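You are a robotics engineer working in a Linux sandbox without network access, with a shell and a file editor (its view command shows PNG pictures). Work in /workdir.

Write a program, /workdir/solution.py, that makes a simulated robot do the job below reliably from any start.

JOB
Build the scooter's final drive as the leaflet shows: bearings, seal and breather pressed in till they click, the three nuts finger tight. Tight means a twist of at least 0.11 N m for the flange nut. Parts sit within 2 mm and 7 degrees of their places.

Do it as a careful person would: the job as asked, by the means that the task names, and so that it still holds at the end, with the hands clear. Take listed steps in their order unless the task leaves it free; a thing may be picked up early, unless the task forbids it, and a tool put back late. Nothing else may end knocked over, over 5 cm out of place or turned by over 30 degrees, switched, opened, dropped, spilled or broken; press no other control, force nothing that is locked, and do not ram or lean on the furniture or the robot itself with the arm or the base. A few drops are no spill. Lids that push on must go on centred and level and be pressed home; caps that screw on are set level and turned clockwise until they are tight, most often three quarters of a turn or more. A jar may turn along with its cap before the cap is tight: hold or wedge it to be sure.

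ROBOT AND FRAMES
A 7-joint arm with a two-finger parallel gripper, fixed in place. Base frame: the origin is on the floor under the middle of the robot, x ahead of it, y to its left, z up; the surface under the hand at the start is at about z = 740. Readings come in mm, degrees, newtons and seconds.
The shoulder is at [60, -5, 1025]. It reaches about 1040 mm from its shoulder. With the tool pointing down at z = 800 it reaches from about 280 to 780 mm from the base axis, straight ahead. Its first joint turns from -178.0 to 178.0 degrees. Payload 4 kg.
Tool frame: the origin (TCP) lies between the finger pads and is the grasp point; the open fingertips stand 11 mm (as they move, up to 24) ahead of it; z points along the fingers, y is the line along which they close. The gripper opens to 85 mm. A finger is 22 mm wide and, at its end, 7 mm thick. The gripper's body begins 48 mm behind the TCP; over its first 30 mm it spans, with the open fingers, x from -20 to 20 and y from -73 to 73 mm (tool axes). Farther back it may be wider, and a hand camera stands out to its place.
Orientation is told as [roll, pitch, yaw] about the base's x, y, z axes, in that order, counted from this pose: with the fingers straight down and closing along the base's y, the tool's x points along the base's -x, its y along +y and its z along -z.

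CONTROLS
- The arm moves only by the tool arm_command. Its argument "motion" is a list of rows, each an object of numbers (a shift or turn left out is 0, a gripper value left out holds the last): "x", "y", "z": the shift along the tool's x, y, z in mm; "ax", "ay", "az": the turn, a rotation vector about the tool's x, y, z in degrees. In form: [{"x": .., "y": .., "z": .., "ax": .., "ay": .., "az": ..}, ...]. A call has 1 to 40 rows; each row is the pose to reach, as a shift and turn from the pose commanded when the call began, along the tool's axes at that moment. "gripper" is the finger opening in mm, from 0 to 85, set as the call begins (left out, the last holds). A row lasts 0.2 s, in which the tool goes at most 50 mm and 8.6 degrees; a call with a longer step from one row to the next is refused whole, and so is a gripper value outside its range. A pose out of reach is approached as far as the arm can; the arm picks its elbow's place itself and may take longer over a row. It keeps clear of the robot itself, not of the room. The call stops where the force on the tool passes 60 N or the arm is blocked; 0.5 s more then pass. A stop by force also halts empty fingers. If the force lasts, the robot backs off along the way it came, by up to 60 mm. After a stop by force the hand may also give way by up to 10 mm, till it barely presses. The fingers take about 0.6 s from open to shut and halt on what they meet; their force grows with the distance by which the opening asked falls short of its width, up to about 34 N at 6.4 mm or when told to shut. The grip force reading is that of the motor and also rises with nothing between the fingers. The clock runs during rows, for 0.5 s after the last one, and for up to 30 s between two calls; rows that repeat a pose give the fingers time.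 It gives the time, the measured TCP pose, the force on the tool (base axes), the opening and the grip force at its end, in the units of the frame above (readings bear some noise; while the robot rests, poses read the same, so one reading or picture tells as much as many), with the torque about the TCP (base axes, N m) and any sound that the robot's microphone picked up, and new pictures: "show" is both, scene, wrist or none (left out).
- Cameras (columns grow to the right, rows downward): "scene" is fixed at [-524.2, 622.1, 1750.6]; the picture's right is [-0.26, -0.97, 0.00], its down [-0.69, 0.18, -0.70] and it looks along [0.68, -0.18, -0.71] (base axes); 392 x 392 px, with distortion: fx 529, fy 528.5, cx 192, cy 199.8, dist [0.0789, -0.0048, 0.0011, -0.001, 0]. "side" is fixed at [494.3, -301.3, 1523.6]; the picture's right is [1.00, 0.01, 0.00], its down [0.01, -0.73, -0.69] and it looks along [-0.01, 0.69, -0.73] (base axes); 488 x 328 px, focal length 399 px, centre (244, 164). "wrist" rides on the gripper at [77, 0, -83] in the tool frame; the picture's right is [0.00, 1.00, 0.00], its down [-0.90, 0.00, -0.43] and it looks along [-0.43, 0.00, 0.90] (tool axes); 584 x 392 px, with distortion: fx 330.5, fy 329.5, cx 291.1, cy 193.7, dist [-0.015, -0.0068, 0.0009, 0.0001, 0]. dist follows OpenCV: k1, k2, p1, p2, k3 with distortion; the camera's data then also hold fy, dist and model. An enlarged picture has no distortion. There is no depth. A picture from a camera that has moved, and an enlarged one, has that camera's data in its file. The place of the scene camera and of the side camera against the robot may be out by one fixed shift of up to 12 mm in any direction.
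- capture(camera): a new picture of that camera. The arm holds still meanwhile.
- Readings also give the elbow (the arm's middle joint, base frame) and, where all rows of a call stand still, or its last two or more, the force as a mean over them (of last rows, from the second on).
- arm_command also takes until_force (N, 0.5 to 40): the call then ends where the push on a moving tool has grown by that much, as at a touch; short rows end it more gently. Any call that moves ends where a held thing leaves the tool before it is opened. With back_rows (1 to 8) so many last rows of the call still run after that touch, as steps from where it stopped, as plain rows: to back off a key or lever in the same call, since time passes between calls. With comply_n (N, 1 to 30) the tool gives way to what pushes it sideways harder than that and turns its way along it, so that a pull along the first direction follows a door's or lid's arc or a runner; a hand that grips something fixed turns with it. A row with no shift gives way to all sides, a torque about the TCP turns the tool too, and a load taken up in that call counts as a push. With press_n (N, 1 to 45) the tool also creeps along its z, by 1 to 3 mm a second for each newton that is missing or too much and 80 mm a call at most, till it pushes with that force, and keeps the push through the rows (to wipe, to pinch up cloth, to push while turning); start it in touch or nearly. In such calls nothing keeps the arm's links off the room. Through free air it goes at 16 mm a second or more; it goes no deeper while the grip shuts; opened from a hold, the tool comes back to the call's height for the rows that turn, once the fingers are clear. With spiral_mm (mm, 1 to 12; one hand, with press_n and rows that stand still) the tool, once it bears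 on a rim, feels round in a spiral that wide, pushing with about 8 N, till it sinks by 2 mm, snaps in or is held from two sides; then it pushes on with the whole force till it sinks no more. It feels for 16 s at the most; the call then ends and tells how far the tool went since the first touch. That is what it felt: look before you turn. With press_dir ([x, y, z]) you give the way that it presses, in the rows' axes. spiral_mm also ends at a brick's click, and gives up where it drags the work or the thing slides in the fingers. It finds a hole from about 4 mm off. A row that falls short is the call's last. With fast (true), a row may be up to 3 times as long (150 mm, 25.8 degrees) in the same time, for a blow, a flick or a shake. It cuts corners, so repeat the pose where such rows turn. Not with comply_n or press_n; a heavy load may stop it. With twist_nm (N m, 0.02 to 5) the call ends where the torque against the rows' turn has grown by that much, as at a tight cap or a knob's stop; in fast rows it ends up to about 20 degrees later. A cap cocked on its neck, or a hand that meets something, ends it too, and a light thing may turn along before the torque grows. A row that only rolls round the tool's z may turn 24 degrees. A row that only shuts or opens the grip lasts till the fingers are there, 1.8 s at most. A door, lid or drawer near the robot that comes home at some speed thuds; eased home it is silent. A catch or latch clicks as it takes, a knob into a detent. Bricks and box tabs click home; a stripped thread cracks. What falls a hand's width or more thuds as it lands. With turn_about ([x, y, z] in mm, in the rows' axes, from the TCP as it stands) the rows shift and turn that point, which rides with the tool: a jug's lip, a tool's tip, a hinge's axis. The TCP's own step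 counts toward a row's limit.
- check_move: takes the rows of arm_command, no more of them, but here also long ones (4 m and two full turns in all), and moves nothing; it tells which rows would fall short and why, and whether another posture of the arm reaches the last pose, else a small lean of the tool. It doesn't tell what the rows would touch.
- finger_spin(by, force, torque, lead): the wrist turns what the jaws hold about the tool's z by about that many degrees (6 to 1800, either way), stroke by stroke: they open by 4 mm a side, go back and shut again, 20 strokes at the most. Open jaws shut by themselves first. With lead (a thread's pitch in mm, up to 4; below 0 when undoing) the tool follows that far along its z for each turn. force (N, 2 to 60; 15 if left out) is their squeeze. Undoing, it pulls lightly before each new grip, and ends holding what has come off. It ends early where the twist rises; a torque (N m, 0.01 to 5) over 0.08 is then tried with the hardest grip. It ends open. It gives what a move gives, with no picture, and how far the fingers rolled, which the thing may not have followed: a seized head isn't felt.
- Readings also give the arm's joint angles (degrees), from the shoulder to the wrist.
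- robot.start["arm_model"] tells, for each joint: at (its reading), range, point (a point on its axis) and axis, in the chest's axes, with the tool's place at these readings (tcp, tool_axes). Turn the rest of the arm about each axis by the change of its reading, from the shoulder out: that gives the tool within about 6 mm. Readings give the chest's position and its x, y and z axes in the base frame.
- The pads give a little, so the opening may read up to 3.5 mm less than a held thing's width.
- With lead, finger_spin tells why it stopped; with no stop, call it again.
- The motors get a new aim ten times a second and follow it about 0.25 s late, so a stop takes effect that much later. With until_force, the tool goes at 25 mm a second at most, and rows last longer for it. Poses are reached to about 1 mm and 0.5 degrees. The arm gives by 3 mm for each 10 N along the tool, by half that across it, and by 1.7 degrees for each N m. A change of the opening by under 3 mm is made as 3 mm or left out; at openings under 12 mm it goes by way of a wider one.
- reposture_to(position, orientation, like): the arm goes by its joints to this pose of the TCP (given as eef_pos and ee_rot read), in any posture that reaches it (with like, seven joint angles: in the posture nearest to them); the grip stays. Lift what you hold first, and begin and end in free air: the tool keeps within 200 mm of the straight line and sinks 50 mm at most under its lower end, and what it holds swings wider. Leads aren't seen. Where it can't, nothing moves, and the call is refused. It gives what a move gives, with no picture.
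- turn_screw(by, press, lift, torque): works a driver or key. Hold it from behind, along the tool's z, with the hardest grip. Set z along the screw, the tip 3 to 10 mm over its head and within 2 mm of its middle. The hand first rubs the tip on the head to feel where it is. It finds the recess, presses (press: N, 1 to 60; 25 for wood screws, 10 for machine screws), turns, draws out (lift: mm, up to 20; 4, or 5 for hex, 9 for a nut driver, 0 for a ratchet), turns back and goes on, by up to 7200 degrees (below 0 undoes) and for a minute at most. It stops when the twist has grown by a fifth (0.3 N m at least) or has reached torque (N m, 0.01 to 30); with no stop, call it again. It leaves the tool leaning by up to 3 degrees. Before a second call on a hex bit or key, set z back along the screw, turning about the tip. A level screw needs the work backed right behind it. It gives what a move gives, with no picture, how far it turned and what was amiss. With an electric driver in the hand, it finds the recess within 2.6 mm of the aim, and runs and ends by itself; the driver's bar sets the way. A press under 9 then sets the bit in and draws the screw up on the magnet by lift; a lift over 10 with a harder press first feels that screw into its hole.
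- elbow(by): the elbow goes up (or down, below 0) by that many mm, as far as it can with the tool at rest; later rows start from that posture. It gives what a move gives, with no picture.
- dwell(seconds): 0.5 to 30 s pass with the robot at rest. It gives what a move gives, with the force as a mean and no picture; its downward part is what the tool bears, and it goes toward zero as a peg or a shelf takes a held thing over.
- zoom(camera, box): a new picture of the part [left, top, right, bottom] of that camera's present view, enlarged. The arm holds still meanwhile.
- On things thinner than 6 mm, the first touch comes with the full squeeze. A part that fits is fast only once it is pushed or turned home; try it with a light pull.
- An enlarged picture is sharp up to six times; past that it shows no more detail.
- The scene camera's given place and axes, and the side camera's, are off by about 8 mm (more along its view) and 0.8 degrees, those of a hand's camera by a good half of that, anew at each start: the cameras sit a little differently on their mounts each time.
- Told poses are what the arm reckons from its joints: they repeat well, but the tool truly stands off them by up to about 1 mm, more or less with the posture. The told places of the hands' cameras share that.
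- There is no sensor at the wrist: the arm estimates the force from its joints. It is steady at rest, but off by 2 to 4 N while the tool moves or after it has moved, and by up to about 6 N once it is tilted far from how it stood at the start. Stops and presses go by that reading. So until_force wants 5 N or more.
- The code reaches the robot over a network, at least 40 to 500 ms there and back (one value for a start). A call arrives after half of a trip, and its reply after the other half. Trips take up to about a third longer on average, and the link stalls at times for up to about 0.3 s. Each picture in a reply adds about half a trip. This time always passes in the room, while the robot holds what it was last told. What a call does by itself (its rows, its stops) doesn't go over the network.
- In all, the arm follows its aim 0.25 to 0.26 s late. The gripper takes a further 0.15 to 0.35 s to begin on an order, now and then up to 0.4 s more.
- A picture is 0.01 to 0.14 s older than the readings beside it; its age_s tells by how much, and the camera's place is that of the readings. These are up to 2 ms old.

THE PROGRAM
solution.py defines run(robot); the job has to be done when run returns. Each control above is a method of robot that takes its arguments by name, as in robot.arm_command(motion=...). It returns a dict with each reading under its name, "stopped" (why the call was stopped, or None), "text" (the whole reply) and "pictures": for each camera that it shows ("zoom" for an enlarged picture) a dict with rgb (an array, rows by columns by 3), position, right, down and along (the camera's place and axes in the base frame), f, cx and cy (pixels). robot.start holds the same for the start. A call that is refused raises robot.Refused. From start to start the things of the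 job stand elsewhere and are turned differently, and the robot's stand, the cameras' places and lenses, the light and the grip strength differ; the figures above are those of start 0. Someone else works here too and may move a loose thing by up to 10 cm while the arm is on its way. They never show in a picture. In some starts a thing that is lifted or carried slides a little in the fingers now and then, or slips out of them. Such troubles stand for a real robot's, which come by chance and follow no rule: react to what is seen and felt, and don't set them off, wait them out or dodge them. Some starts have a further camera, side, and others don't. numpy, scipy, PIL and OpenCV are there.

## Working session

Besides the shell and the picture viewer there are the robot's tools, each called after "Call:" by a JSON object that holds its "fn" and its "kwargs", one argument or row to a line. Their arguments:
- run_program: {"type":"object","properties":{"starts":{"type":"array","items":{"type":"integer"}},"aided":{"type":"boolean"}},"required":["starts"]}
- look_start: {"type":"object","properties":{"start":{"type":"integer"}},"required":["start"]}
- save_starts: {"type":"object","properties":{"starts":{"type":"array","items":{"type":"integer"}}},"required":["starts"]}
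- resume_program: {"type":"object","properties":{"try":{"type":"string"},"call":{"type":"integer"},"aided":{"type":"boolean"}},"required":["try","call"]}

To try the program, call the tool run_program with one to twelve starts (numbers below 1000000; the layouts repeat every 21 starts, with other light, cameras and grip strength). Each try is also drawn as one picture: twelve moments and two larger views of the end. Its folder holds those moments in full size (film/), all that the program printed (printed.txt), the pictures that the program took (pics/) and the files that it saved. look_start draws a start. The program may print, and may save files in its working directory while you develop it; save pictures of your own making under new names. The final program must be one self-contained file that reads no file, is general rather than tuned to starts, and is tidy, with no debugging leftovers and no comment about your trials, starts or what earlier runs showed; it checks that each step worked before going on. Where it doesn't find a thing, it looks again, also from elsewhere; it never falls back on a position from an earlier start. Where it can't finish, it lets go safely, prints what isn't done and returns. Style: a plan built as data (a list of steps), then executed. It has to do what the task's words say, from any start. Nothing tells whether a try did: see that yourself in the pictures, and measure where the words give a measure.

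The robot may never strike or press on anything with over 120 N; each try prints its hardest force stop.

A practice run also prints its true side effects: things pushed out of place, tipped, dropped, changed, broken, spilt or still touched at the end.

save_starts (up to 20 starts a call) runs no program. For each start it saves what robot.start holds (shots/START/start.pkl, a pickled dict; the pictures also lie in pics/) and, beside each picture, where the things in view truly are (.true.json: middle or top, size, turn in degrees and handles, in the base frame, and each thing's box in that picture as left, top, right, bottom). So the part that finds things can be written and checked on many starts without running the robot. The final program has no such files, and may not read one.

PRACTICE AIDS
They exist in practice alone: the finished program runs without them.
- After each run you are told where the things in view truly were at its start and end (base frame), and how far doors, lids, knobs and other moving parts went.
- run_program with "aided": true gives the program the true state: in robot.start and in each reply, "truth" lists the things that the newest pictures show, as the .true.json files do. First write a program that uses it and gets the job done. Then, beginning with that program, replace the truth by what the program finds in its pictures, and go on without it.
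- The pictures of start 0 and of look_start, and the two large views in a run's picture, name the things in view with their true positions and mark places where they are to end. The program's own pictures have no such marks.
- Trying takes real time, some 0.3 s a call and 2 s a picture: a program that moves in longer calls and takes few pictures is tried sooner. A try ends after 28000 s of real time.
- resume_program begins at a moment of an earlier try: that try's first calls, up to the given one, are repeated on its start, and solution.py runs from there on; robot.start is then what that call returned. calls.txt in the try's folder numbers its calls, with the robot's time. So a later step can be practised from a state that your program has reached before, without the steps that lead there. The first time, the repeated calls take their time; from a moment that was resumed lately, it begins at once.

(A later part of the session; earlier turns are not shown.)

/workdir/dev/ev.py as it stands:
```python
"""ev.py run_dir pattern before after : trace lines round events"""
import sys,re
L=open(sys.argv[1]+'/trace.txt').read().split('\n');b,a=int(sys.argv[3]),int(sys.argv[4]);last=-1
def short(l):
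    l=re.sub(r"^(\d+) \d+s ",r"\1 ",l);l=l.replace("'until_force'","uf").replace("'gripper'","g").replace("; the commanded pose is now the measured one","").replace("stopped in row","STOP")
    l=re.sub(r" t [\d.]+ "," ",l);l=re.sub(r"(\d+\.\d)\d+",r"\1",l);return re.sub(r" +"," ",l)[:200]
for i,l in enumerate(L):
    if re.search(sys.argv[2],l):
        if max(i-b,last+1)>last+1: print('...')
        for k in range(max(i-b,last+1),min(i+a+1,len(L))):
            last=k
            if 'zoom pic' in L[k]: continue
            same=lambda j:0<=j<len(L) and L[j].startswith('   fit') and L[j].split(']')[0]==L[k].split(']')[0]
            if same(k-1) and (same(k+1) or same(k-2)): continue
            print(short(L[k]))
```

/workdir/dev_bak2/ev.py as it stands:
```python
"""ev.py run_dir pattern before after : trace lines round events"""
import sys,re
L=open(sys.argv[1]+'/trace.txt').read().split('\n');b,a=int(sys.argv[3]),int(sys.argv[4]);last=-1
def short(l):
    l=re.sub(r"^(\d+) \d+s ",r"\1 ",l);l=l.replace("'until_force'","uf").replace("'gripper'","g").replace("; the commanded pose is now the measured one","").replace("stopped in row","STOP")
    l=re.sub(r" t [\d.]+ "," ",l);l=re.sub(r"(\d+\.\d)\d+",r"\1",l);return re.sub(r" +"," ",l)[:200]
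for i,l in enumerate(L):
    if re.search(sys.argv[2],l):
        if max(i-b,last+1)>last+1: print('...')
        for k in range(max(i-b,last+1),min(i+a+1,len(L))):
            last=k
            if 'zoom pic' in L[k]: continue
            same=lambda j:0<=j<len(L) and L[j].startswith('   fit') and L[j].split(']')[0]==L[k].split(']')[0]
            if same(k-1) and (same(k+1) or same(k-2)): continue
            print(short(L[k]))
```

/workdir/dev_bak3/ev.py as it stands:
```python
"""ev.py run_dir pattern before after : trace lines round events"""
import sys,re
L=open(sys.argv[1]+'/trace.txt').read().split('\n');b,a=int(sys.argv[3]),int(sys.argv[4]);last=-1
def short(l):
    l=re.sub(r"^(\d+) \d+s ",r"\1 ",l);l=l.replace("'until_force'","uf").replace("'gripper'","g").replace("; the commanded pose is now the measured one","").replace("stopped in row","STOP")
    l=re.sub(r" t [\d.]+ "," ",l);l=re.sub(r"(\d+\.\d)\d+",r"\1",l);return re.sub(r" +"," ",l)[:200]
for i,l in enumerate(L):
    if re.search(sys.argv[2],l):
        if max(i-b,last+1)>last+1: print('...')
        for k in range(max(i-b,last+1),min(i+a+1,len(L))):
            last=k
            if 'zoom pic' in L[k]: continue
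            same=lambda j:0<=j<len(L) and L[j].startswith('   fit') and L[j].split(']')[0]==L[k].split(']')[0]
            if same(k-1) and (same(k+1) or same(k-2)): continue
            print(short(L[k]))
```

```bash
cd /workdir && awk '/=== step 8 /,/=== step 14 /' runs/022_start7/trace.txt > /tmp/a.txt; mkdir -p /tmp/r; grep -n "gauge" /tmp/a.txt; awk '/# gauge/{f=1} f' /tmp/a.txt > /tmp/r/trace.txt; python3 dev/ev.py /tmp/r "gauge" 0 42 | cut -c1-170 | head -50; grep "out of reach" runs/022*/trace.txt | sed -E 's/.*(start[0-9]+).*(out of reach.*)/\1 \2/' | cut -c1-330 | sort | uniq -c | sort -rn | head
```

```text
225:# gauge (np.float64(0.3), False) 
# gauge (np.float64(0.3), False) 
=== step 13 cover from call 549
550 arm 11 {} [586.6, 217.2, 877.1] [-0.2, 0.1, -157.5] F [-0.7, -1.9, -1.4] w 29.3 0.0 e 1134 
 fit cover [191] [610.2 275.5 745.4] d [ 0.0 -0.1 -0. ] yaw -90.3 tilt 0.0 q 0.8
 fit cover [191] [610.1 275.0 741.2] d [ 0.5 -0.1 0. ] yaw -90.9 tilt 0.0 q 0.5
552 arm 7 {g: 31.0} [610.0, 275.0, 843.4] [0.0, -0.1, -120.3] F [-0.7, -0.8, -0.6] w 31.9 0.1 e 1117 
 fit cover [192] [609.9 275.6 745.4] d [ 0.1 0.0 -0. ] yaw -90.3 tilt 0.0 q 0.8
 fit cover [191, 192] [610.1 275.6 745.4] d [ 0.2 -0.0 -0. ] yaw -90.2 tilt 0.0 q 0.8
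 fit cover [191, 192] [608.0 274.3 741.2] d [-0.5 0.9 0. ] yaw -90.2 tilt 0.0 q 0.4
 fit cover [192] [609.9 275.6 745.4] d [-0.2 0.0 -0. ] yaw -90.3 tilt 0.0 q 0.8
554 arm 3 {uf: 7} [609.8, 275.3, 814.4] [-0.4, 0.1, -120.3] F [-1.9, -0.7, 0.4] w 31.9 0.1 e 1101 
 fit cover [193] [609.7 275.7 745.4] d [-0.1 0.0 -0. ] yaw -90.3 tilt 0.0 q 0.7
556 arm 3 {g: 0.0} [609.5, 275.6, 814.8] [-0.5, 0.1, -120.3] F [-2.9, 0.2, 1.1] w 21.6 43.1 e 1103 
557 arm 4 {} [609.9, 275.5, 829.0] [-0.5, 0.2, -120.3] F [-1.2, -1.2, -7.5] w 21.6 42.1 e 1112 
558 arm 20 {} [586.2, 264.3, 919.6] [-0.2, 0.1, 170.9] F [-0.8, 0.0, -5.2] w 21.6 42.8 e 1102 out of reach, approached as far as the arm can: row 13 (row 13: joint 7 at i
559 arm 9 {} [586.1, 264.5, 920.1] [-0.2, 0.2, 171.0] F [-0.8, 0.0, -5.0] w 21.6 42.7 e 1103 out of reach, approached as far as the arm can: row 1 (row 1: joint 7 at its 
 fit cover [194] [586.6 264.8 850.1] d [-0.0 -0.0 -0.0] yaw -158.9 tilt 0.4 q 0.7
 fit case [194] [621.7 -37.6 741.2] d [0. 0. 0.] yaw 104.1 tilt 0.0 q 0.0
561 arm 11 {} [645.1, -39.7, 1111.0] [-0.1, 25.5, 176.2] F [-2.2, -0.8, -5.1] w 21.6 42.6 e 1276 
 fit case [195] [805.8 -86.3 741.2] d [ 0.3 -0.1 -0. ] yaw 36.6 tilt 0.0 q 0.2
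563 arm 4 {} [644.6, 45.5, 1111.9] [-0.2, 25.0, -175.7] F [-1.6, -2.6, -4.0] w 21.6 43.1 e 1274 
 fit case [196] [776.5 -15.3 741.2] d [0.1 0.3 0. ] yaw -125.8 tilt 0.0 q 0.1
 fit case [196] [803.1 23.3 741.2] d [0.5 0.1 0. ] yaw 50.5 tilt 0.0 q 0.2
565 arm 6 {} [634.1, -119.3, 1112.7] [0.4, 25.9, 168.6] F [-1.8, 0.9, -3.0] w 21.6 43.0 e 1278 
 fit case [197] [ 787.4 -193.6 741.2] d [-0.0 0.2 0. ] yaw 32.6 tilt 0.0 q 0.2
# TROUBLE the gear case is no longer where it was
567 arm 6 {} [633.5, -117.4, 920.2] [0.3, 25.8, 168.6] F [-1.0, -1.5, -4.1] w 21.6 43.2 e 1188 
568 arm 14 {} [630.6, -82.3, 920.7] [0.1, 14.8, 129.6] F [-0.3, -1.0, -4.5] w 21.6 43.1 e 1073 out of reach, approached as far as the arm can: row 6 (row 6: joint 7 at it
 fit cover [198] [642.2 -96.4 853.4] d [ 0. -0.0 -0.0] yaw 160.8 tilt 15.2 q 0.6
 fit case [198] [624.5 -35.2 741.2] d [ 0.3 -0.1 0. ] yaw 104.6 tilt 0.0 q 0.6
570 arm 9 {} [630.8, -82.3, 920.5] [0.1, 14.8, 129.6] F [-0.2, -1.1, -4.5] w 21.6 42.8 e 1073 out of reach, approached as far as the arm can: row 1 (row 1: joint 7 at its
 fit cover [199] [642.3 -96.5 853.2] d [0.3 0.1 0.0] yaw 160.8 tilt 15.2 q 0.6
      7 start7 out of reach, approached as far as the arm can: row 2 (row 2: joint 6, 7 at its end (1 is at the shoulder); short by 1.0 mm and 5.0 degrees)
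      5 start7 out of reach, approached as far as the arm can: row 18 (row 18: joint 7 at its end (1 is at the shoulder); short by 1.0 mm and 5.0 degrees)
      5 start7 out of reach, approached as far as the arm can: row 1 (row 1: joint 7 at its end (1 is at the shoulder); short by 6.0 mm and 7.0 degrees)
      4 start7 out of reach, approached as far as the arm can: row 3 (row 3: joint 6, 7 at its end (1 is at the shoulder); short by 2.0 mm and 10.0 degrees)
      4 start7 out of reach, approached as far as the arm can: row 1 (row 1: joint 6, 7 at its end (1 is at the shoulder); short by 4.0 mm and 8.0 degrees)
      3 start7 out of reach, approached as far as the arm can: row 6 (row 6: joint 7 at its end (1 is at the shoulder); short by 4.0 mm and 5.0 degrees)
      3 start7 out of reach, approached as far as the arm can: row 1 (row 1: joint 7 at its end (1 is at the shoulder); short by 1.0 mm and 6.0 degrees)
      3 start7 out of reach, approached as far as the arm can: row 1 (row 1: joint 6, 7 at its end (1 is at the shoulder); short by 7.0 mm and 8.0 degrees)
      3 start7 out of reach, approached as far as the arm can: row 1 (row 1: joint 6, 7 at its end (1 is at the shoulder); short by 6.0 mm and 8.0 degrees)
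      3 start7 out of reach, approached as far as the arm can: row 1 (row 1: joint 6, 7 at its end (1 is at the shoulder); short by 5.0 mm and 8.0 degrees)
```

```bash
cd /workdir; ls; ls dev; wc -l dev/*.py; cat dev/arm.py
```

```text
dev
dev_bak1
dev_bak2
dev_bak3
pics
runs
shots
solution.py
start0
arm.py
ba0.py
ba1.pkl
ba1.py
ba2.py
ba3.py
base.py
build.py
cal0.npy
cals.pkl
dist.py
efit.py
ev.py
exp1.py
exp2.py
exp3.py
gal.py
geo.py
job.py
lib.py
lint.py
m2.py
mont.py
noscrew.py
rec.py
rs.py
rs.sh
show.py
side.py
t1.py
t10.py
t11.py
t12.py
t13.py
t14.py
t15.py
t16.py
t17.py
t18.py
t19.py
t2.py
t20.py
t21.py
t22.py
t3.py
t4.py
t4_0.pkl
t4_1.pkl
t5.py
t6.py
t7.py
t8.py
t9.py
tools.py
vision.py
x1.py
x2.py
x3.py
z1.py
   171 dev/arm.py
    24 dev/ba0.py
    23 dev/ba1.py
    24 dev/ba2.py
    18 dev/ba3.py
    57 dev/base.py
     9 dev/build.py
    19 dev/dist.py
    89 dev/efit.py
    15 dev/ev.py
    32 dev/exp1.py
    50 dev/exp2.py
    39 dev/exp3.py
    11 dev/gal.py
    27 dev/geo.py
   830 dev/job.py
  1735 dev/lib.py
    11 dev/lint.py
    51 dev/m2.py
    15 dev/mont.py
     2 dev/noscrew.py
    92 dev/rec.py
    25 dev/rs.py
    21 dev/show.py
    30 dev/side.py
    12 dev/t1.py
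    13 dev/t10.py
    23 dev/t11.py
    35 dev/t12.py
    29 dev/t13.py
    27 dev/t14.py
     8 dev/t15.py
    15 dev/t16.py
    37 dev/t17.py
    15 dev/t18.py
    23 dev/t19.py
    23 dev/t2.py
    10 dev/t20.py
    18 dev/t21.py
     9 dev/t22.py
     8 dev/t3.py
    25 dev/t4.py
    11 dev/t5.py
    11 dev/t6.py
    27 dev/t7.py
    16 dev/t8.py
    25 dev/t9.py
    18 dev/tools.py
   733 dev/vision.py
     7 dev/x1.py
    19 dev/x2.py
    23 dev/x3.py
    19 dev/z1.py
  4659 total


# ---------------------------------------------------------------- moving the arm

SHOULDER = np.array([60.0, 0.0, 1025.0])
WRIST_BEHIND_TCP, ARM_SPAN, MOST_TWIST = 312.0, 712.0, 155.0
FRAME = np.array([584, 392])
LENS = 330.0, np.array([291.1, 193.7])
HAND_BODY = np.array([[(-20, 0, -78), (20, 73, -48)], [(-45, 0, -190), (45, 48, -78)],
                      [(40, 0, -115), (100, 48, -68)]], float)


class Trouble(Exception):
    """A step went wrong; the text says how."""


def bearing_of(point):
    return np.degrees(np.arctan2(point[1] - SHOULDER[1], point[0] - SHOULDER[0]))


def range_of(point):
    return float(norm(point[:2] - SHOULDER[:2]))


def polar(pose):
    """Bearing, range, height, wrist roll (0 with the camera outward), pitch and roll of the hand."""
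    point, (yaw, pitch, roll) = pose[:3, 3], hand_angles(pose)
    return np.array([bearing_of(point), range_of(point), point[2],
                     wrap(yaw - bearing_of(point) + 180), pitch, roll])


def from_polar(bearing, distance, height, twist=0.0, pitch=0.0, roll=0.0):
    point = SHOULDER * (1, 1, 0) + distance * heading(bearing) + height * UP
    return hand_pose(point, bearing + twist - 180, pitch, roll)


def stretch(pose):
    return norm(pose[:3, 3] - WRIST_BEHIND_TCP * pose[:3, 2] - SHOULDER)


def reachable(pose):
    return stretch(pose) <= ARM_SPAN and abs(polar(pose)[3]) <= MOST_TWIST


def lean_of(pose):
    return 180 - tilt_of(pose)


def hand_boxes(opening):
    """Boxes round the half of the hand on the tool's +y side."""
    return np.vstack([finger_boxes(opening), HAND_BODY])


def lowest(pose, opening):
    """The height of the hand's lowest corner."""
    upward = pose[2, 0], -abs(pose[2, 1]), pose[2, 2]
    return pose[2, 3] + (hand_boxes(opening) * upward).min(1).sum(1).min()


def clearance(pose, opening, points):
    """The least distance from the hand to the points."""
    local = apply(inv(pose), points)
    local[:, 1] = abs(local[:, 1])
    boxes = hand_boxes(opening)
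    outside = np.maximum(np.maximum(boxes[:, :1] - local, local - boxes[:, 1:]), 0)
    return np.sqrt((outside * outside).sum(2).min(initial=1e4))


class Arm:
    """The robot's controls in terms of poses in the base frame."""

    def __init__(self, robot):
        self.robot, self.correction = robot, np.eye(4)
        self.pose, self.holding, self.clicked = np.eye(4), None, False
        self.note(robot.start)

    def note(self, reply):
        """Take in a reply. self.pose is the commanded pose, which under a load is not the measured one."""
        self.reply, self.opening = reply, reply["opening"]
        self.measured = hand_pose(reply["eef_pos"], *reply["ee_rot"][::-1])
        self.clicked |= any(sound in str(reply.get("heard")) for sound in ("snap", "click"))
        astray = norm(self.measured[:3, 3] - self.pose[:3, 3]) > 2.5 and norm(reply["contact_force"]) < 4.5
        if reply["stopped"] or astray:
            self.pose = self.measured

    def call(self, control, goal=None, **arguments):
        """Use a control that ends at the goal, or where it pleases; tell why it was stopped, if it was."""
        try:
            reply = getattr(self.robot, control)(**arguments)
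        except self.robot.Refused as refusal:
            self.note(self.robot.dwell(seconds=0.5))
            self.pose = self.measured
            raise Trouble(f"the robot refused a move ({refusal})") from None
        self.pose = hand_pose(reply["eef_pos"], *reply["ee_rot"][::-1]) if goal is None else goal
        self.note(reply)
        return reply["stopped"]

    def grips(self, width):
        """Whether the fingers bear on something of that width."""
        return abs(self.opening - width + 0.5) < 3 and self.reply["gripper_force"] > 0.8

    def follow(self, way, **options):
        """Go through the poses. Only a touch that was asked for may end the way early."""
        while way:
            leg, way = way[:20], way[20:]
            rows = []
            for pose in leg:
                step = inv(self.pose) @ pose
                turn = Rotation.from_matrix(step[:3, :3]).as_rotvec(degrees=True)
                rows.append(dict(zip(("x", "y", "z", "ax", "ay", "az"), map(float, [*step[:3, 3], *turn]))))
            stopped = self.call("arm_command", leg[-1], motion=rows, **options) or ""
            if self.holding and ("held thing" in stopped or not self.grips(self.holding)):
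                self.holding = None
                raise Trouble("the part slipped out of the fingers")
            if stopped and "held thing" not in stopped and not {"until_force", "press_n"} & set(options):
                raise Trouble(f"the arm {stopped}")
            if stopped:
                break

    def move(self, *goals, stride=40.0, **options):
        """Go to each goal in turn, swinging round the shoulder rather than across it."""
        way, here = [], polar(self.pose)
        for goal in goals:
            change = polar(goal) - here
            length = norm([np.radians(change[0]) * (here[1] + max(change[1], 0)), *change[1:3]])
            turn = np.hypot(abs(change[0] + change[3]) + abs(change[5]), change[4])
            count = int(np.ceil(max(length / stride, turn / 8, 1)))
            way += [from_polar(*(here + change * (k + 1) / count)) for k in range(count)]
            here = here + change
        self.follow(way + way[-1:], **options)

    def lift(self, rise, **options):
        self.move(shifted(self.pose, rise * UP), **options)

    def roll(self, angle, sink=0.0, notch=23.5, **options):
        """Let the fingers move, then turn about the tool's axis, clockwise as seen from the wrist."""
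        shares = np.linspace(0, 1, int(np.ceil(abs(angle) / notch)) + 1)
        self.follow([self.pose @ pose_of(sink * share * UP, angle * share) for share in shares], **options)

    def fingers(self, opening):
        self.holding = None
        self.follow([self.pose] * 3, gripper=float(opening))

    def press(self, force, rows=8, **options):
        """Push straight down, ease off again, and tell the pose reached under the load."""
        self.follow([self.pose] * rows, press_n=float(force), press_dir=(-self.pose[2, :3]).tolist(), **options)
        deepest = self.pose = self.measured
        for _ in range(5):
            load = self.reply["contact_force"][2]
            if load < 4:
                break
            self.lift(load / 1.8, stride=8)
        self.pose = self.measured
        return deepest

    def picture(self, box):
        reply = self.robot.zoom(camera="wrist", box=[int(round(side)) for side in box])
        view = View(reply["pictures"]["zoom"], self.opening, self.correction)
        self.pose = view.hand
        return view

    def look_at(self, points, margin):
        """An enlarged picture that holds the points with a margin (mm) round them."""
        local = apply(inv(self.pose @ MOUNT @ self.correction), np.atleast_2d(points))
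        depth = np.maximum(local[:, 2:], 40)
        low, high = (np.clip((local[:, :2] + side) / depth * LENS[0] + LENS[1], 0, FRAME)
                     for side in (-margin, margin))
        low, high = low.min(0), high.max(0)
        size = FRAME * max(1 / 6, *((high - low) / FRAME))
        corner = np.clip((low + high - size) / 2, 0, FRAME - size)
        return self.picture([*corner, *(corner + size)])
```

```bash
cd /workdir; sed -n 1,420p dev/job.py
```

```text
# ---------------------------------------------------------------- the job

TABLE_Z = 740.8
TABLE, MAT, RACK = 0.0, 4.2, 11.1
CLEAR = 110.0
PITCH = 1.25
TRIES = 12
MOST_LEAN = 46.0
PLATE = np.stack(np.meshgrid(range(-100, 101, 5), range(-65, 66, 5), 11.2), -1).reshape(-1, 3)


@dataclass(frozen=True)
class Grip:
    """How a kind of part is held: the width and spot gripped, and the fingertips' height over its foot."""
    width: float
    tips: float
    spots: tuple = tuple((0, 0, yaw) for yaw in range(0, 360, 15))
    aside: float = 0.0
    floors: tuple = (MAT, TABLE)
    squeeze: float = 85.0


GRIPS = {
    "cover": Grip(22, 45),
    "gasket": Grip(16, -5, spots=((10, -43.55, -4.6), (10, -43.55, 175.4)), floors=(RACK, MAT, TABLE), squeeze=1),
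    "large gear": Grip(23, 11.5),
    "small gear": Grip(23, 11),
    "bearing": Grip(35, 2.2),
    "input shaft": Grip(14.7, 36.8),
    "nut": Grip(14, 3.5, spots=tuple((0, 0, yaw) for yaw in range(0, 360, 60))),
    "breather": Grip(15, 4),
    "collar": Grip(22, 1.2),
    "output shaft": Grip(14.7, 48),
    "countershaft": Grip(14.7, 29),
    "washer": Grip(28, -5.3, floors=(RACK, MAT, TABLE), squeeze=4),
    "seal": Grip(28, 1.2, squeeze=3.5),
    "dowel": Grip(8, 12, aside=3),
}


@dataclass(frozen=True)
class Step:
    """One part to fit. Its foot ends at place (case frame). The heights are counted from there: it starts
    to engage at entry, is let go at release, and stays at rest until the finish brings it home.
    It is lowered with up to push newtons. A gear's teeth go between those of its mate."""
    name: str
    kind: str
    place: tuple
    entry: float
    release: float = 0.0
    rest: float = 0.0
    finish: str = "settle"
    push: float = 10.0
    mate: str = None


PLAN = [
    Step("wide-end bearing", "bearing", (42, 0, 17), 7, release=5, rest=2, finish="press"),
    Step("middle bearing", "bearing", (-2, 0, 17), 7, release=5, rest=2, finish="press"),
    Step("narrow-end bearing", "bearing", (-42, 0, 17), 10, release=10, rest=2, finish="press"),
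    Step("countershaft", "countershaft", (-2, 0, 17.3), 10.7),
    Step("output shaft", "output shaft", (42, 0, 17.5), 10.5),
    Step("large gear", "large gear", (42, 0, 30.7), 67.5, mate="countershaft"),
    Step("collar", "collar", (42, 0, 51), 47),
    Step("input shaft", "input shaft", (-42, 0, 17.7), 11.5),
    Step("small gear", "small gear", (-2, 0, 42.2), 26, mate="input shaft"),
    Step("washer", "washer", (-2, 0, 57.7), 10, release=2),
    Step("first dowel", "dowel", (*DOWEL_HOLES[0], 17.5), 10.5),
    Step("second dowel", "dowel", (*DOWEL_HOLES[1], 17.5), 10.5),
    Step("gasket", "gasket", (0, 0, 28), 58, release=30.5, finish="leave"),
    Step("cover", "cover", (0, 0, 29.5), 68.5),
    Step("first nut", "nut", (*STUDS[0], 72), 14, rest=7, finish="screw"),
    Step("second nut", "nut", (*STUDS[1], 72), 14, rest=7, finish="screw"),
    Step("third nut", "nut", (*STUDS[2], 72), 14, rest=7, finish="screw"),
    Step("seal", "seal", (42, 0, 71.5), 26.5, release=4, rest=2, finish="press"),
    Step("breather", "breather", (*NIPPLE, 72), 8, rest=4, finish="press", push=18),
]


class Part:
    def __init__(self, kind, pose):
        self.kind, self.shape, self.pose = kind, SHAPES[kind], pose

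    @property
    def point(self):
        return self.pose[:3, 3]

    @property
    def middle(self):
        return apply(self.pose, self.shape.height / 2 * UP)

    @property
    def size(self):
        return max(self.shape.radius, self.shape.height / 2)

    @property
    def solids(self):
        return self.shape.solids_at(self.pose)

    def seen_in(self, view):
        return (view.match(self.shape, self.pose)[0] > 0.62 * self.shape.usual
                and view.has_colour(self.shape, self.pose))


def solids_of(parts):
    return np.vstack([np.zeros((0, 6))] + [part.solids for part in parts])


def grasp_pose(grip, spot, lean):
    """The hand's pose in the part's frame: the pads' lowest corners are grip.tips above its foot."""
    along = grip.aside - min(7.5, lean / 3)
    height = grip.tips + (11 + along) * np.sin(np.radians(lean))
    return hand_pose((*spot[:2], height), spot[2], lean) @ pose_of((-along, 0, -tip_reach(grip.width)))


def cross_grasps(shape, pose):
    """Poses of the hand that take a tumbled part across a diameter, each with the width taken and a penalty."""
    for (*_, radius, foot, top), yaw, pitch in itertools.product(shape.solids, range(0, 360, 15), range(0, 360, 5)):
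        level = (foot + top) / 2 + max(0, (top - foot) / 2 - 1.5) * np.cos(np.radians(pitch))
        hand = pose @ hand_pose(level * UP, yaw, pitch)
        if lean_of(hand) <= MOST_LEAN and reachable(hand):
            for aside, depth in itertools.product((0, -7, 7), (9, 5, 2.5)):
                yield (hand @ pose_of((aside, 0, depth - tip_reach(2 * radius))), 2 * radius,
                       abs(aside) / 14 + (9 - depth) / 8)


def unrest(tilt):
    """A penalty for setting a part down so tilted: it flops, stands on edge or, past that, lies on its head."""
    return np.interp(tilt, [0, 60, 92, 96], [0, 1.5, 3, 6])


def bearing_of_mats(picture):
    """The bearing of the blue mats in a fixed camera's picture, or None."""
    hsv = cv2.cvtColor(np.ascontiguousarray(picture["rgb"], np.uint8), cv2.COLOR_RGB2HSV)
    rows, columns = np.nonzero(cv2.inRange(hsv, (98, 85, 60), (120, 255, 255)))
    rays = (np.outer(columns - picture["cx"], picture["right"]) + np.outer(rows - picture["cy"], picture["down"])
            + picture["f"] * np.array(picture["along"]))
    eye = np.array(picture["position"])
    spots = (eye + rays * (TABLE_Z - eye[2]) / rays[:, 2:] - SHOULDER)[:, :2]
    spots = spots[abs(norm(spots, axis=1) - 575) < 225]
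    if len(spots) < 500:
        return None
    return float(np.percentile(np.degrees(np.arctan2(spots[:, 1], spots[:, 0])), [5, 95]).mean())


def strain(pose):
    """A penalty for a pose of the hand that twists the wrist or bends it back, or stretches or folds the arm."""
    twist, span, backward = abs(polar(pose)[3]), stretch(pose), -pose[:3, 2] @ heading(bearing_of(pose[:3, 3]))
    return (twist / 150 + max(0, twist - MOST_TWIST) + 20 * max(0, backward - 0.45)
            + max(0, span - ARM_SPAN, (330 - span) / 20))


class Job:
    """Loose parts are known in the base frame, built ones in the case's, the held one in the hand's."""

    def __init__(self, robot):
        self.robot, self.arm = robot, Arm(robot)
        self.case = self.leaflet = None
        self.loose, self.built, self.bumps = [], {}, []
        self.held = self.placed = self.taken_from = self.lost_near = None
        self.under, self.offset = 24.0, np.zeros(3)

    # ---- what is known of the scene

    @property
    def floor(self):
        return TABLE_Z if self.case is None else self.case[2, 3]

    def assembly(self):
        return [Part("case", self.case)] + [Part(p.kind, self.case @ p.pose) for p in self.built.values()]

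    def missing(self, kind):
        """How many parts of the kind the plan needs beyond the known ones."""
        needed = sum(step.kind == kind and step.name not in self.built for step in PLAN)
        return needed - sum(part.kind == kind for part in self.loose)

    def obstacles(self, near, reach=130):
        parts = self.assembly() + self.loose + ([] if self.leaflet is None else [Part("leaflet", self.leaflet)])
        points = np.vstack([apply(part.pose, part.shape.skin) for part in parts]
                           + [apply(self.case, PLATE)] + self.bumps)
        return points[norm(points[:, :2] - near[:2], axis=1) < reach]

    def note_bump(self):
        """Keep in mind that something is in the way where the fingertips are."""
        self.bumps += [apply(self.arm.measured, (x, side * (self.arm.opening / 2 + 4), tip_reach(self.arm.opening)))
                       for x in (-8, 0, 8) for side in (-1, 1)]

    def look(self, points, margin):
        view = self.arm.look_at(points, margin)
        view.solids = solids_of(self.assembly()[1:])
        return view

    def on_case(self, part):
        return bool((abs(apply(inv(self.case), part.point)[:2]) < (100, 65)).all())

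    # ---- getting about

    def aloft(self, pose, under=24.0):
        """The pose at the height where a thing that hangs so far under the TCP clears all parts."""
        return shifted(pose, (self.floor + CLEAR + under - pose[2, 3]) * UP)

    def travel(self, goal, under=24.0, **options):
        """Up, across at the nearer of the two ranges, and down. The fingers move only once they are up."""
        here, there = polar(self.arm.pose), polar(goal)
        height = self.floor + CLEAR + under
        way = []
        if abs(here[0] - there[0]) > 0.5 or norm(np.delete(here - there, 2)) > 8:
            if here[2] < height - 2:
                here[2] = height
                way.append(from_polar(*here))
                if options:
                    self.arm.move(way.pop())
            if abs(here[1] - there[1]) > 40 and abs(here[0] - there[0]) > 5:
                near, far = (there, here) if there[1] < here[1] else (here, there)
                way.append(from_polar(far[0], near[1], max(near[2], height), *near[3:]))
            if there[2] < height - 2:
                there[2] = height
                way.append(from_polar(*there))
        self.arm.move(*way, goal, **options)

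    def lean_over(self, goal, **options):
        """Travel to a pose in which the hand leans, turning the wrist first while it is upright."""
        bearing, _, _, twist, *_ = polar(goal)
        self.travel(self.aloft(from_polar(bearing, 520, 0, twist), self.under), self.under, **options)
        self.travel(goal, self.under)

    def station(self, bearing, distance=587.0):
        """A high pose from which the camera looks straight down."""
        return from_polar(bearing, distance, self.floor + 371, 0, 25.5)

    def view_from(self, point, twist, height, margin):
        """A picture of the point from the side on which that twist of the wrist puts the camera."""
        aside = 0.45 * (height + 84 - point[2] + self.floor) - 77
        spot = point + aside * heading(bearing_of(point) + twist)
        for distance in np.arange(range_of(spot), 0, -10):
            pose = from_polar(bearing_of(spot), distance, self.floor + height, twist)
            if reachable(pose):
                self.travel(pose)
                return self.look(point, margin)

    def hover_over(self, part):
        distance = range_of(part.point)
        for lean in range(0, 50, 5):
            pose = from_polar(bearing_of(part.point) - np.degrees(45 / distance), distance - 45 - lean,
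                              self.floor + CLEAR + 24, 0, lean)
            if reachable(pose):
                break
        self.travel(pose)

    # ---- finding things

    def find_case(self):
        arm, shape = self.arm, SHAPES["case"]
        guesses = (bearing_of_mats(picture) for name, picture in self.robot.start["pictures"].items()
                   if name != "wrist")
        first = next((guess for guess in guesses if guess is not None), bearing_of(arm.pose[:3, 3]))
        arm.call("reposture_to", position=from_polar(first, 480, 1100)[:3, 3].tolist(),
                 orientation=[0, 25.5, float(wrap(first - 180))], like=[first, 0, 0, 95, 0, 60, 0])
        for turn in (0, 25, -25, 50, -50, 75, -75):
            arm.move(self.station(first + turn))
            found = detect([arm.picture((87, 60, 497, 335))], shape, [TABLE_Z], 1, ())
            if found and abs(range_of(found[0][:3, 3]) - 560) < 200:
                self.case = found[0]
                return
        raise Trouble("the gear case is nowhere to be seen")

    def calibrate(self):
        arm, centre = self.arm, self.case[:3, 3] + 33 * UP
        bearing, distance = bearing_of(centre), range_of(centre)
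        stations = [from_polar(bearing, distance - 33, self.floor + 190, 0, 25.5)]
        for twist, turn, nearer in ((-120, 0, -20), (-40, 3.5, 0), (40, -3.5, 0), (120, 0, 20)):
            stations.append(from_polar(bearing + turn, distance - nearer, self.floor + 160, twist))
        views = []
        for station in stations:
            arm.move(station)
            views.append(arm.look_at(centre, 85))
        arm.correction, self.case = calibrate(views, self.case)
        return min(view.match(SHAPES["case"], self.case)[0] for view in views) > 0.55

    def find_leaflet(self):
        bearing, shape = bearing_of(self.case[:3, 3]), SHAPES["leaflet"]
        self.travel(self.station(bearing))
        view = self.arm.picture((0, 0, *FRAME))
        pose = scan(view, shape, pose_of(self.case[:3, 3] + 150 * heading(bearing), bearing), 110, 28)
        pose = fit([view], shape, pose, (9, 9, 0, 0, 0, 5), reaches=(6, 3, 2))
        self.leaflet = pose if view.match(shape, pose)[0] > 0.6 else None

    def take_stock(self, views):
        """Look in the pictures for each part that the plan still needs and that isn't known."""
        for kind, grip in GRIPS.items():
            missing = self.missing(kind)
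            if missing > 0:
                taken = solids_of(self.assembly() + self.loose)
                for view in views:
                    view.solids = taken[taken[:, 5] > self.floor + 20]
                floors = [self.floor + level for level in grip.floors]
                self.loose += [Part(kind, pose) for pose in detect(views, SHAPES[kind], floors, missing, taken)]

    def survey(self, turns=(22, 44, 0, -22, -44)):
        views = []
        for turn in turns:
            self.travel(self.station(bearing_of(self.case[:3, 3]) + turn), gripper=85.0)
            views += [self.arm.picture((116, top, 468, top + 236)) for top in (0, 156)]
        self.take_stock(views)

    def get_ready(self):
        """Find the case, calibrate the hand camera on it, and take stock of the bench."""
        for _ in range(3):
            self.case, self.arm.correction = None, np.eye(4)
            self.find_case()
            if self.calibrate():
                self.find_leaflet()
                self.survey()
                return
        raise Trouble("the views of the gear case don't agree")

    def views_over(self, point):
        views = []
        for side in (-1, 1):
            distance = min(range_of(point) - 25, 740)
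            self.travel(from_polar(bearing_of(point) + side * np.degrees(35 / distance), distance,
                                   self.floor + 230, 0, 25.5), gripper=85.0)
            views.append(self.arm.look_at(point, 140))
        return views

    def find_fallen(self, kind, point):
        """The pose of a part that lies any way up near the point, borne out by close pictures; or None."""
        shape, solids = TUMBLED[kind], solids_of(self.assembly() + self.loose)
        views = self.views_over(point) + [self.view_from(point, twist, 190, 100) for twist in (0, 120, -120)]
        for view in views:
            view.solids = solids
        for pose in find_tumbled(views, shape, point, self.floor, solids)[:3]:
            if evidence(views, shape, pose) > 0.25:
                close = [self.view_from(apply(pose, shape.middle), twist, CLEAR + 34, shape.size + 15)
                         for twist in (-120, 0, 120)] + views[:2]
                for view in close:
                    view.solids = solids
                pose = sharpen(close, shape, pose)
                if evidence(close, shape, pose) > 0.42:
                    return levelled(shape, pose)
        return None

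    def check_case(self, view):
        """Bring the case's pose up to date; tell whether the picture shows it there."""
        target = self.built.get("cover", Part("case", np.eye(4)))
        pose = self.case @ target.pose
        pose = fit([view], target.shape, scan(view, target.shape, pose, 2), (2, 2, 0, 0, 0, 1))
        if view.match(target.shape, pose)[0] < 0.28:
            return False
        self.case = pose @ inv(target.pose)
        return True

    def find_case_again(self):
        target, bearing = self.built.get("cover", Part("case", np.eye(4))), bearing_of(self.case[:3, 3])
        for turn in (0, 8, -8):
            self.travel(self.station(bearing + turn), self.under)
            view = self.arm.look_at(self.case[:3, 3], 200)
            for pose in detect([view], target.shape, [self.floor + target.point[2]], 1, ()):
                self.case = pose @ inv(target.pose)
                return

    def locate(self, part, view, reach, floors=()):
        """Bring a loose part's pose up to date from a close picture; a part that has gone is sought."""
        view.solids = solids_of(other for other in self.assembly() + self.loose if other is not part)
        shape, turn = part.shape, 3 if part.shape.period == 360 or reach < 5 else 180
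        starts = [shifted(part.pose, (self.floor + level - part.point[2]) * UP) for level in floors]
        part.pose = best_of([view], shape, [fit([view], shape, scan(view, shape, start, reach, turn),
                                                (3, 3, 0, 0, 0, 10)) for start in starts or [part.pose]])
        if not part.seen_in(view):
            self.loose.remove(part)
            self.take_stock(self.views_over(part.point))
            if self.missing(part.kind):
                self.lost_near = part.point
            raise Trouble(f"the {part.kind} is no longer where it was")

    def settle_floor(self, part, views):
        """Tell from two pictures what the part stands on."""
        sight = views[-1].eye - apply(part.pose, part.shape.height * UP)
        choices = [fit(views, part.shape, shifted(part.pose, sight / sight[2] * (self.floor + level - part.point[2])),
                       (2, 2, 0, 0, 0, 3)) for level in GRIPS[part.kind].floors]
        part.pose = fit(views[-1:], part.shape, best_of(views, part.shape, choices, 0.15), (1, 1, 0, 0, 0, 3))

    # ---- planning

    def goal_yaws(self, step, part_yaw):
        """The turns of the part, in the case's frame, that suit this step."""
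        period = SHAPES[step.kind].period
        if period == 360:
            return [0.0]
        if step.mate is None:
            return np.arange(0, 360, 15.0) + part_yaw
        mate = self.built[step.mate]
        toward = 0 if mate.point[0] > step.place[0] else 180
        phase = 0.5 - (yaw_of(mate.pose) - toward - 180) / mate.shape.period
        return toward + (phase + np.arange(round(360 / period))) * period

    def best_turn(self, held, frame, yaws, release, under):
        """Of the turns for setting a held part down in the frame, the best for the hand, after its merit."""
        width, points = GRIPS[held.kind].width, self.obstacles(frame[:3, 3])
        options = []
        for yaw in yaws:
            hand = frame @ pose_of(yaw=yaw) @ inv(held.pose)
            room = min(clearance(shifted(hand, (release + rise) * UP), width + spare, points)
                       for rise, spare in ((4, 0), (4, 6), (20, 6)))
            options.append((min(room, 5) - strain(self.aloft(hand, under)), yaw))
        return max(options)

    def plan_placing(self, step, held, under):
        yaws = self.goal_yaws(step, yaw_of(held.pose))
        return self.best_turn(held, self.case @ pose_of(step.place), yaws, step.release, under)

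    def plan_grasp(self, step, part):
        """The hand's pose in the part's frame, and how far the part then hangs under the TCP."""
        grip, points = GRIPS[part.kind], self.obstacles(part.point)
        options = []
        for spot in grip.spots:
            for lean in range(0, 46, 3):
                grasp = grasp_pose(grip, spot, lean)
```

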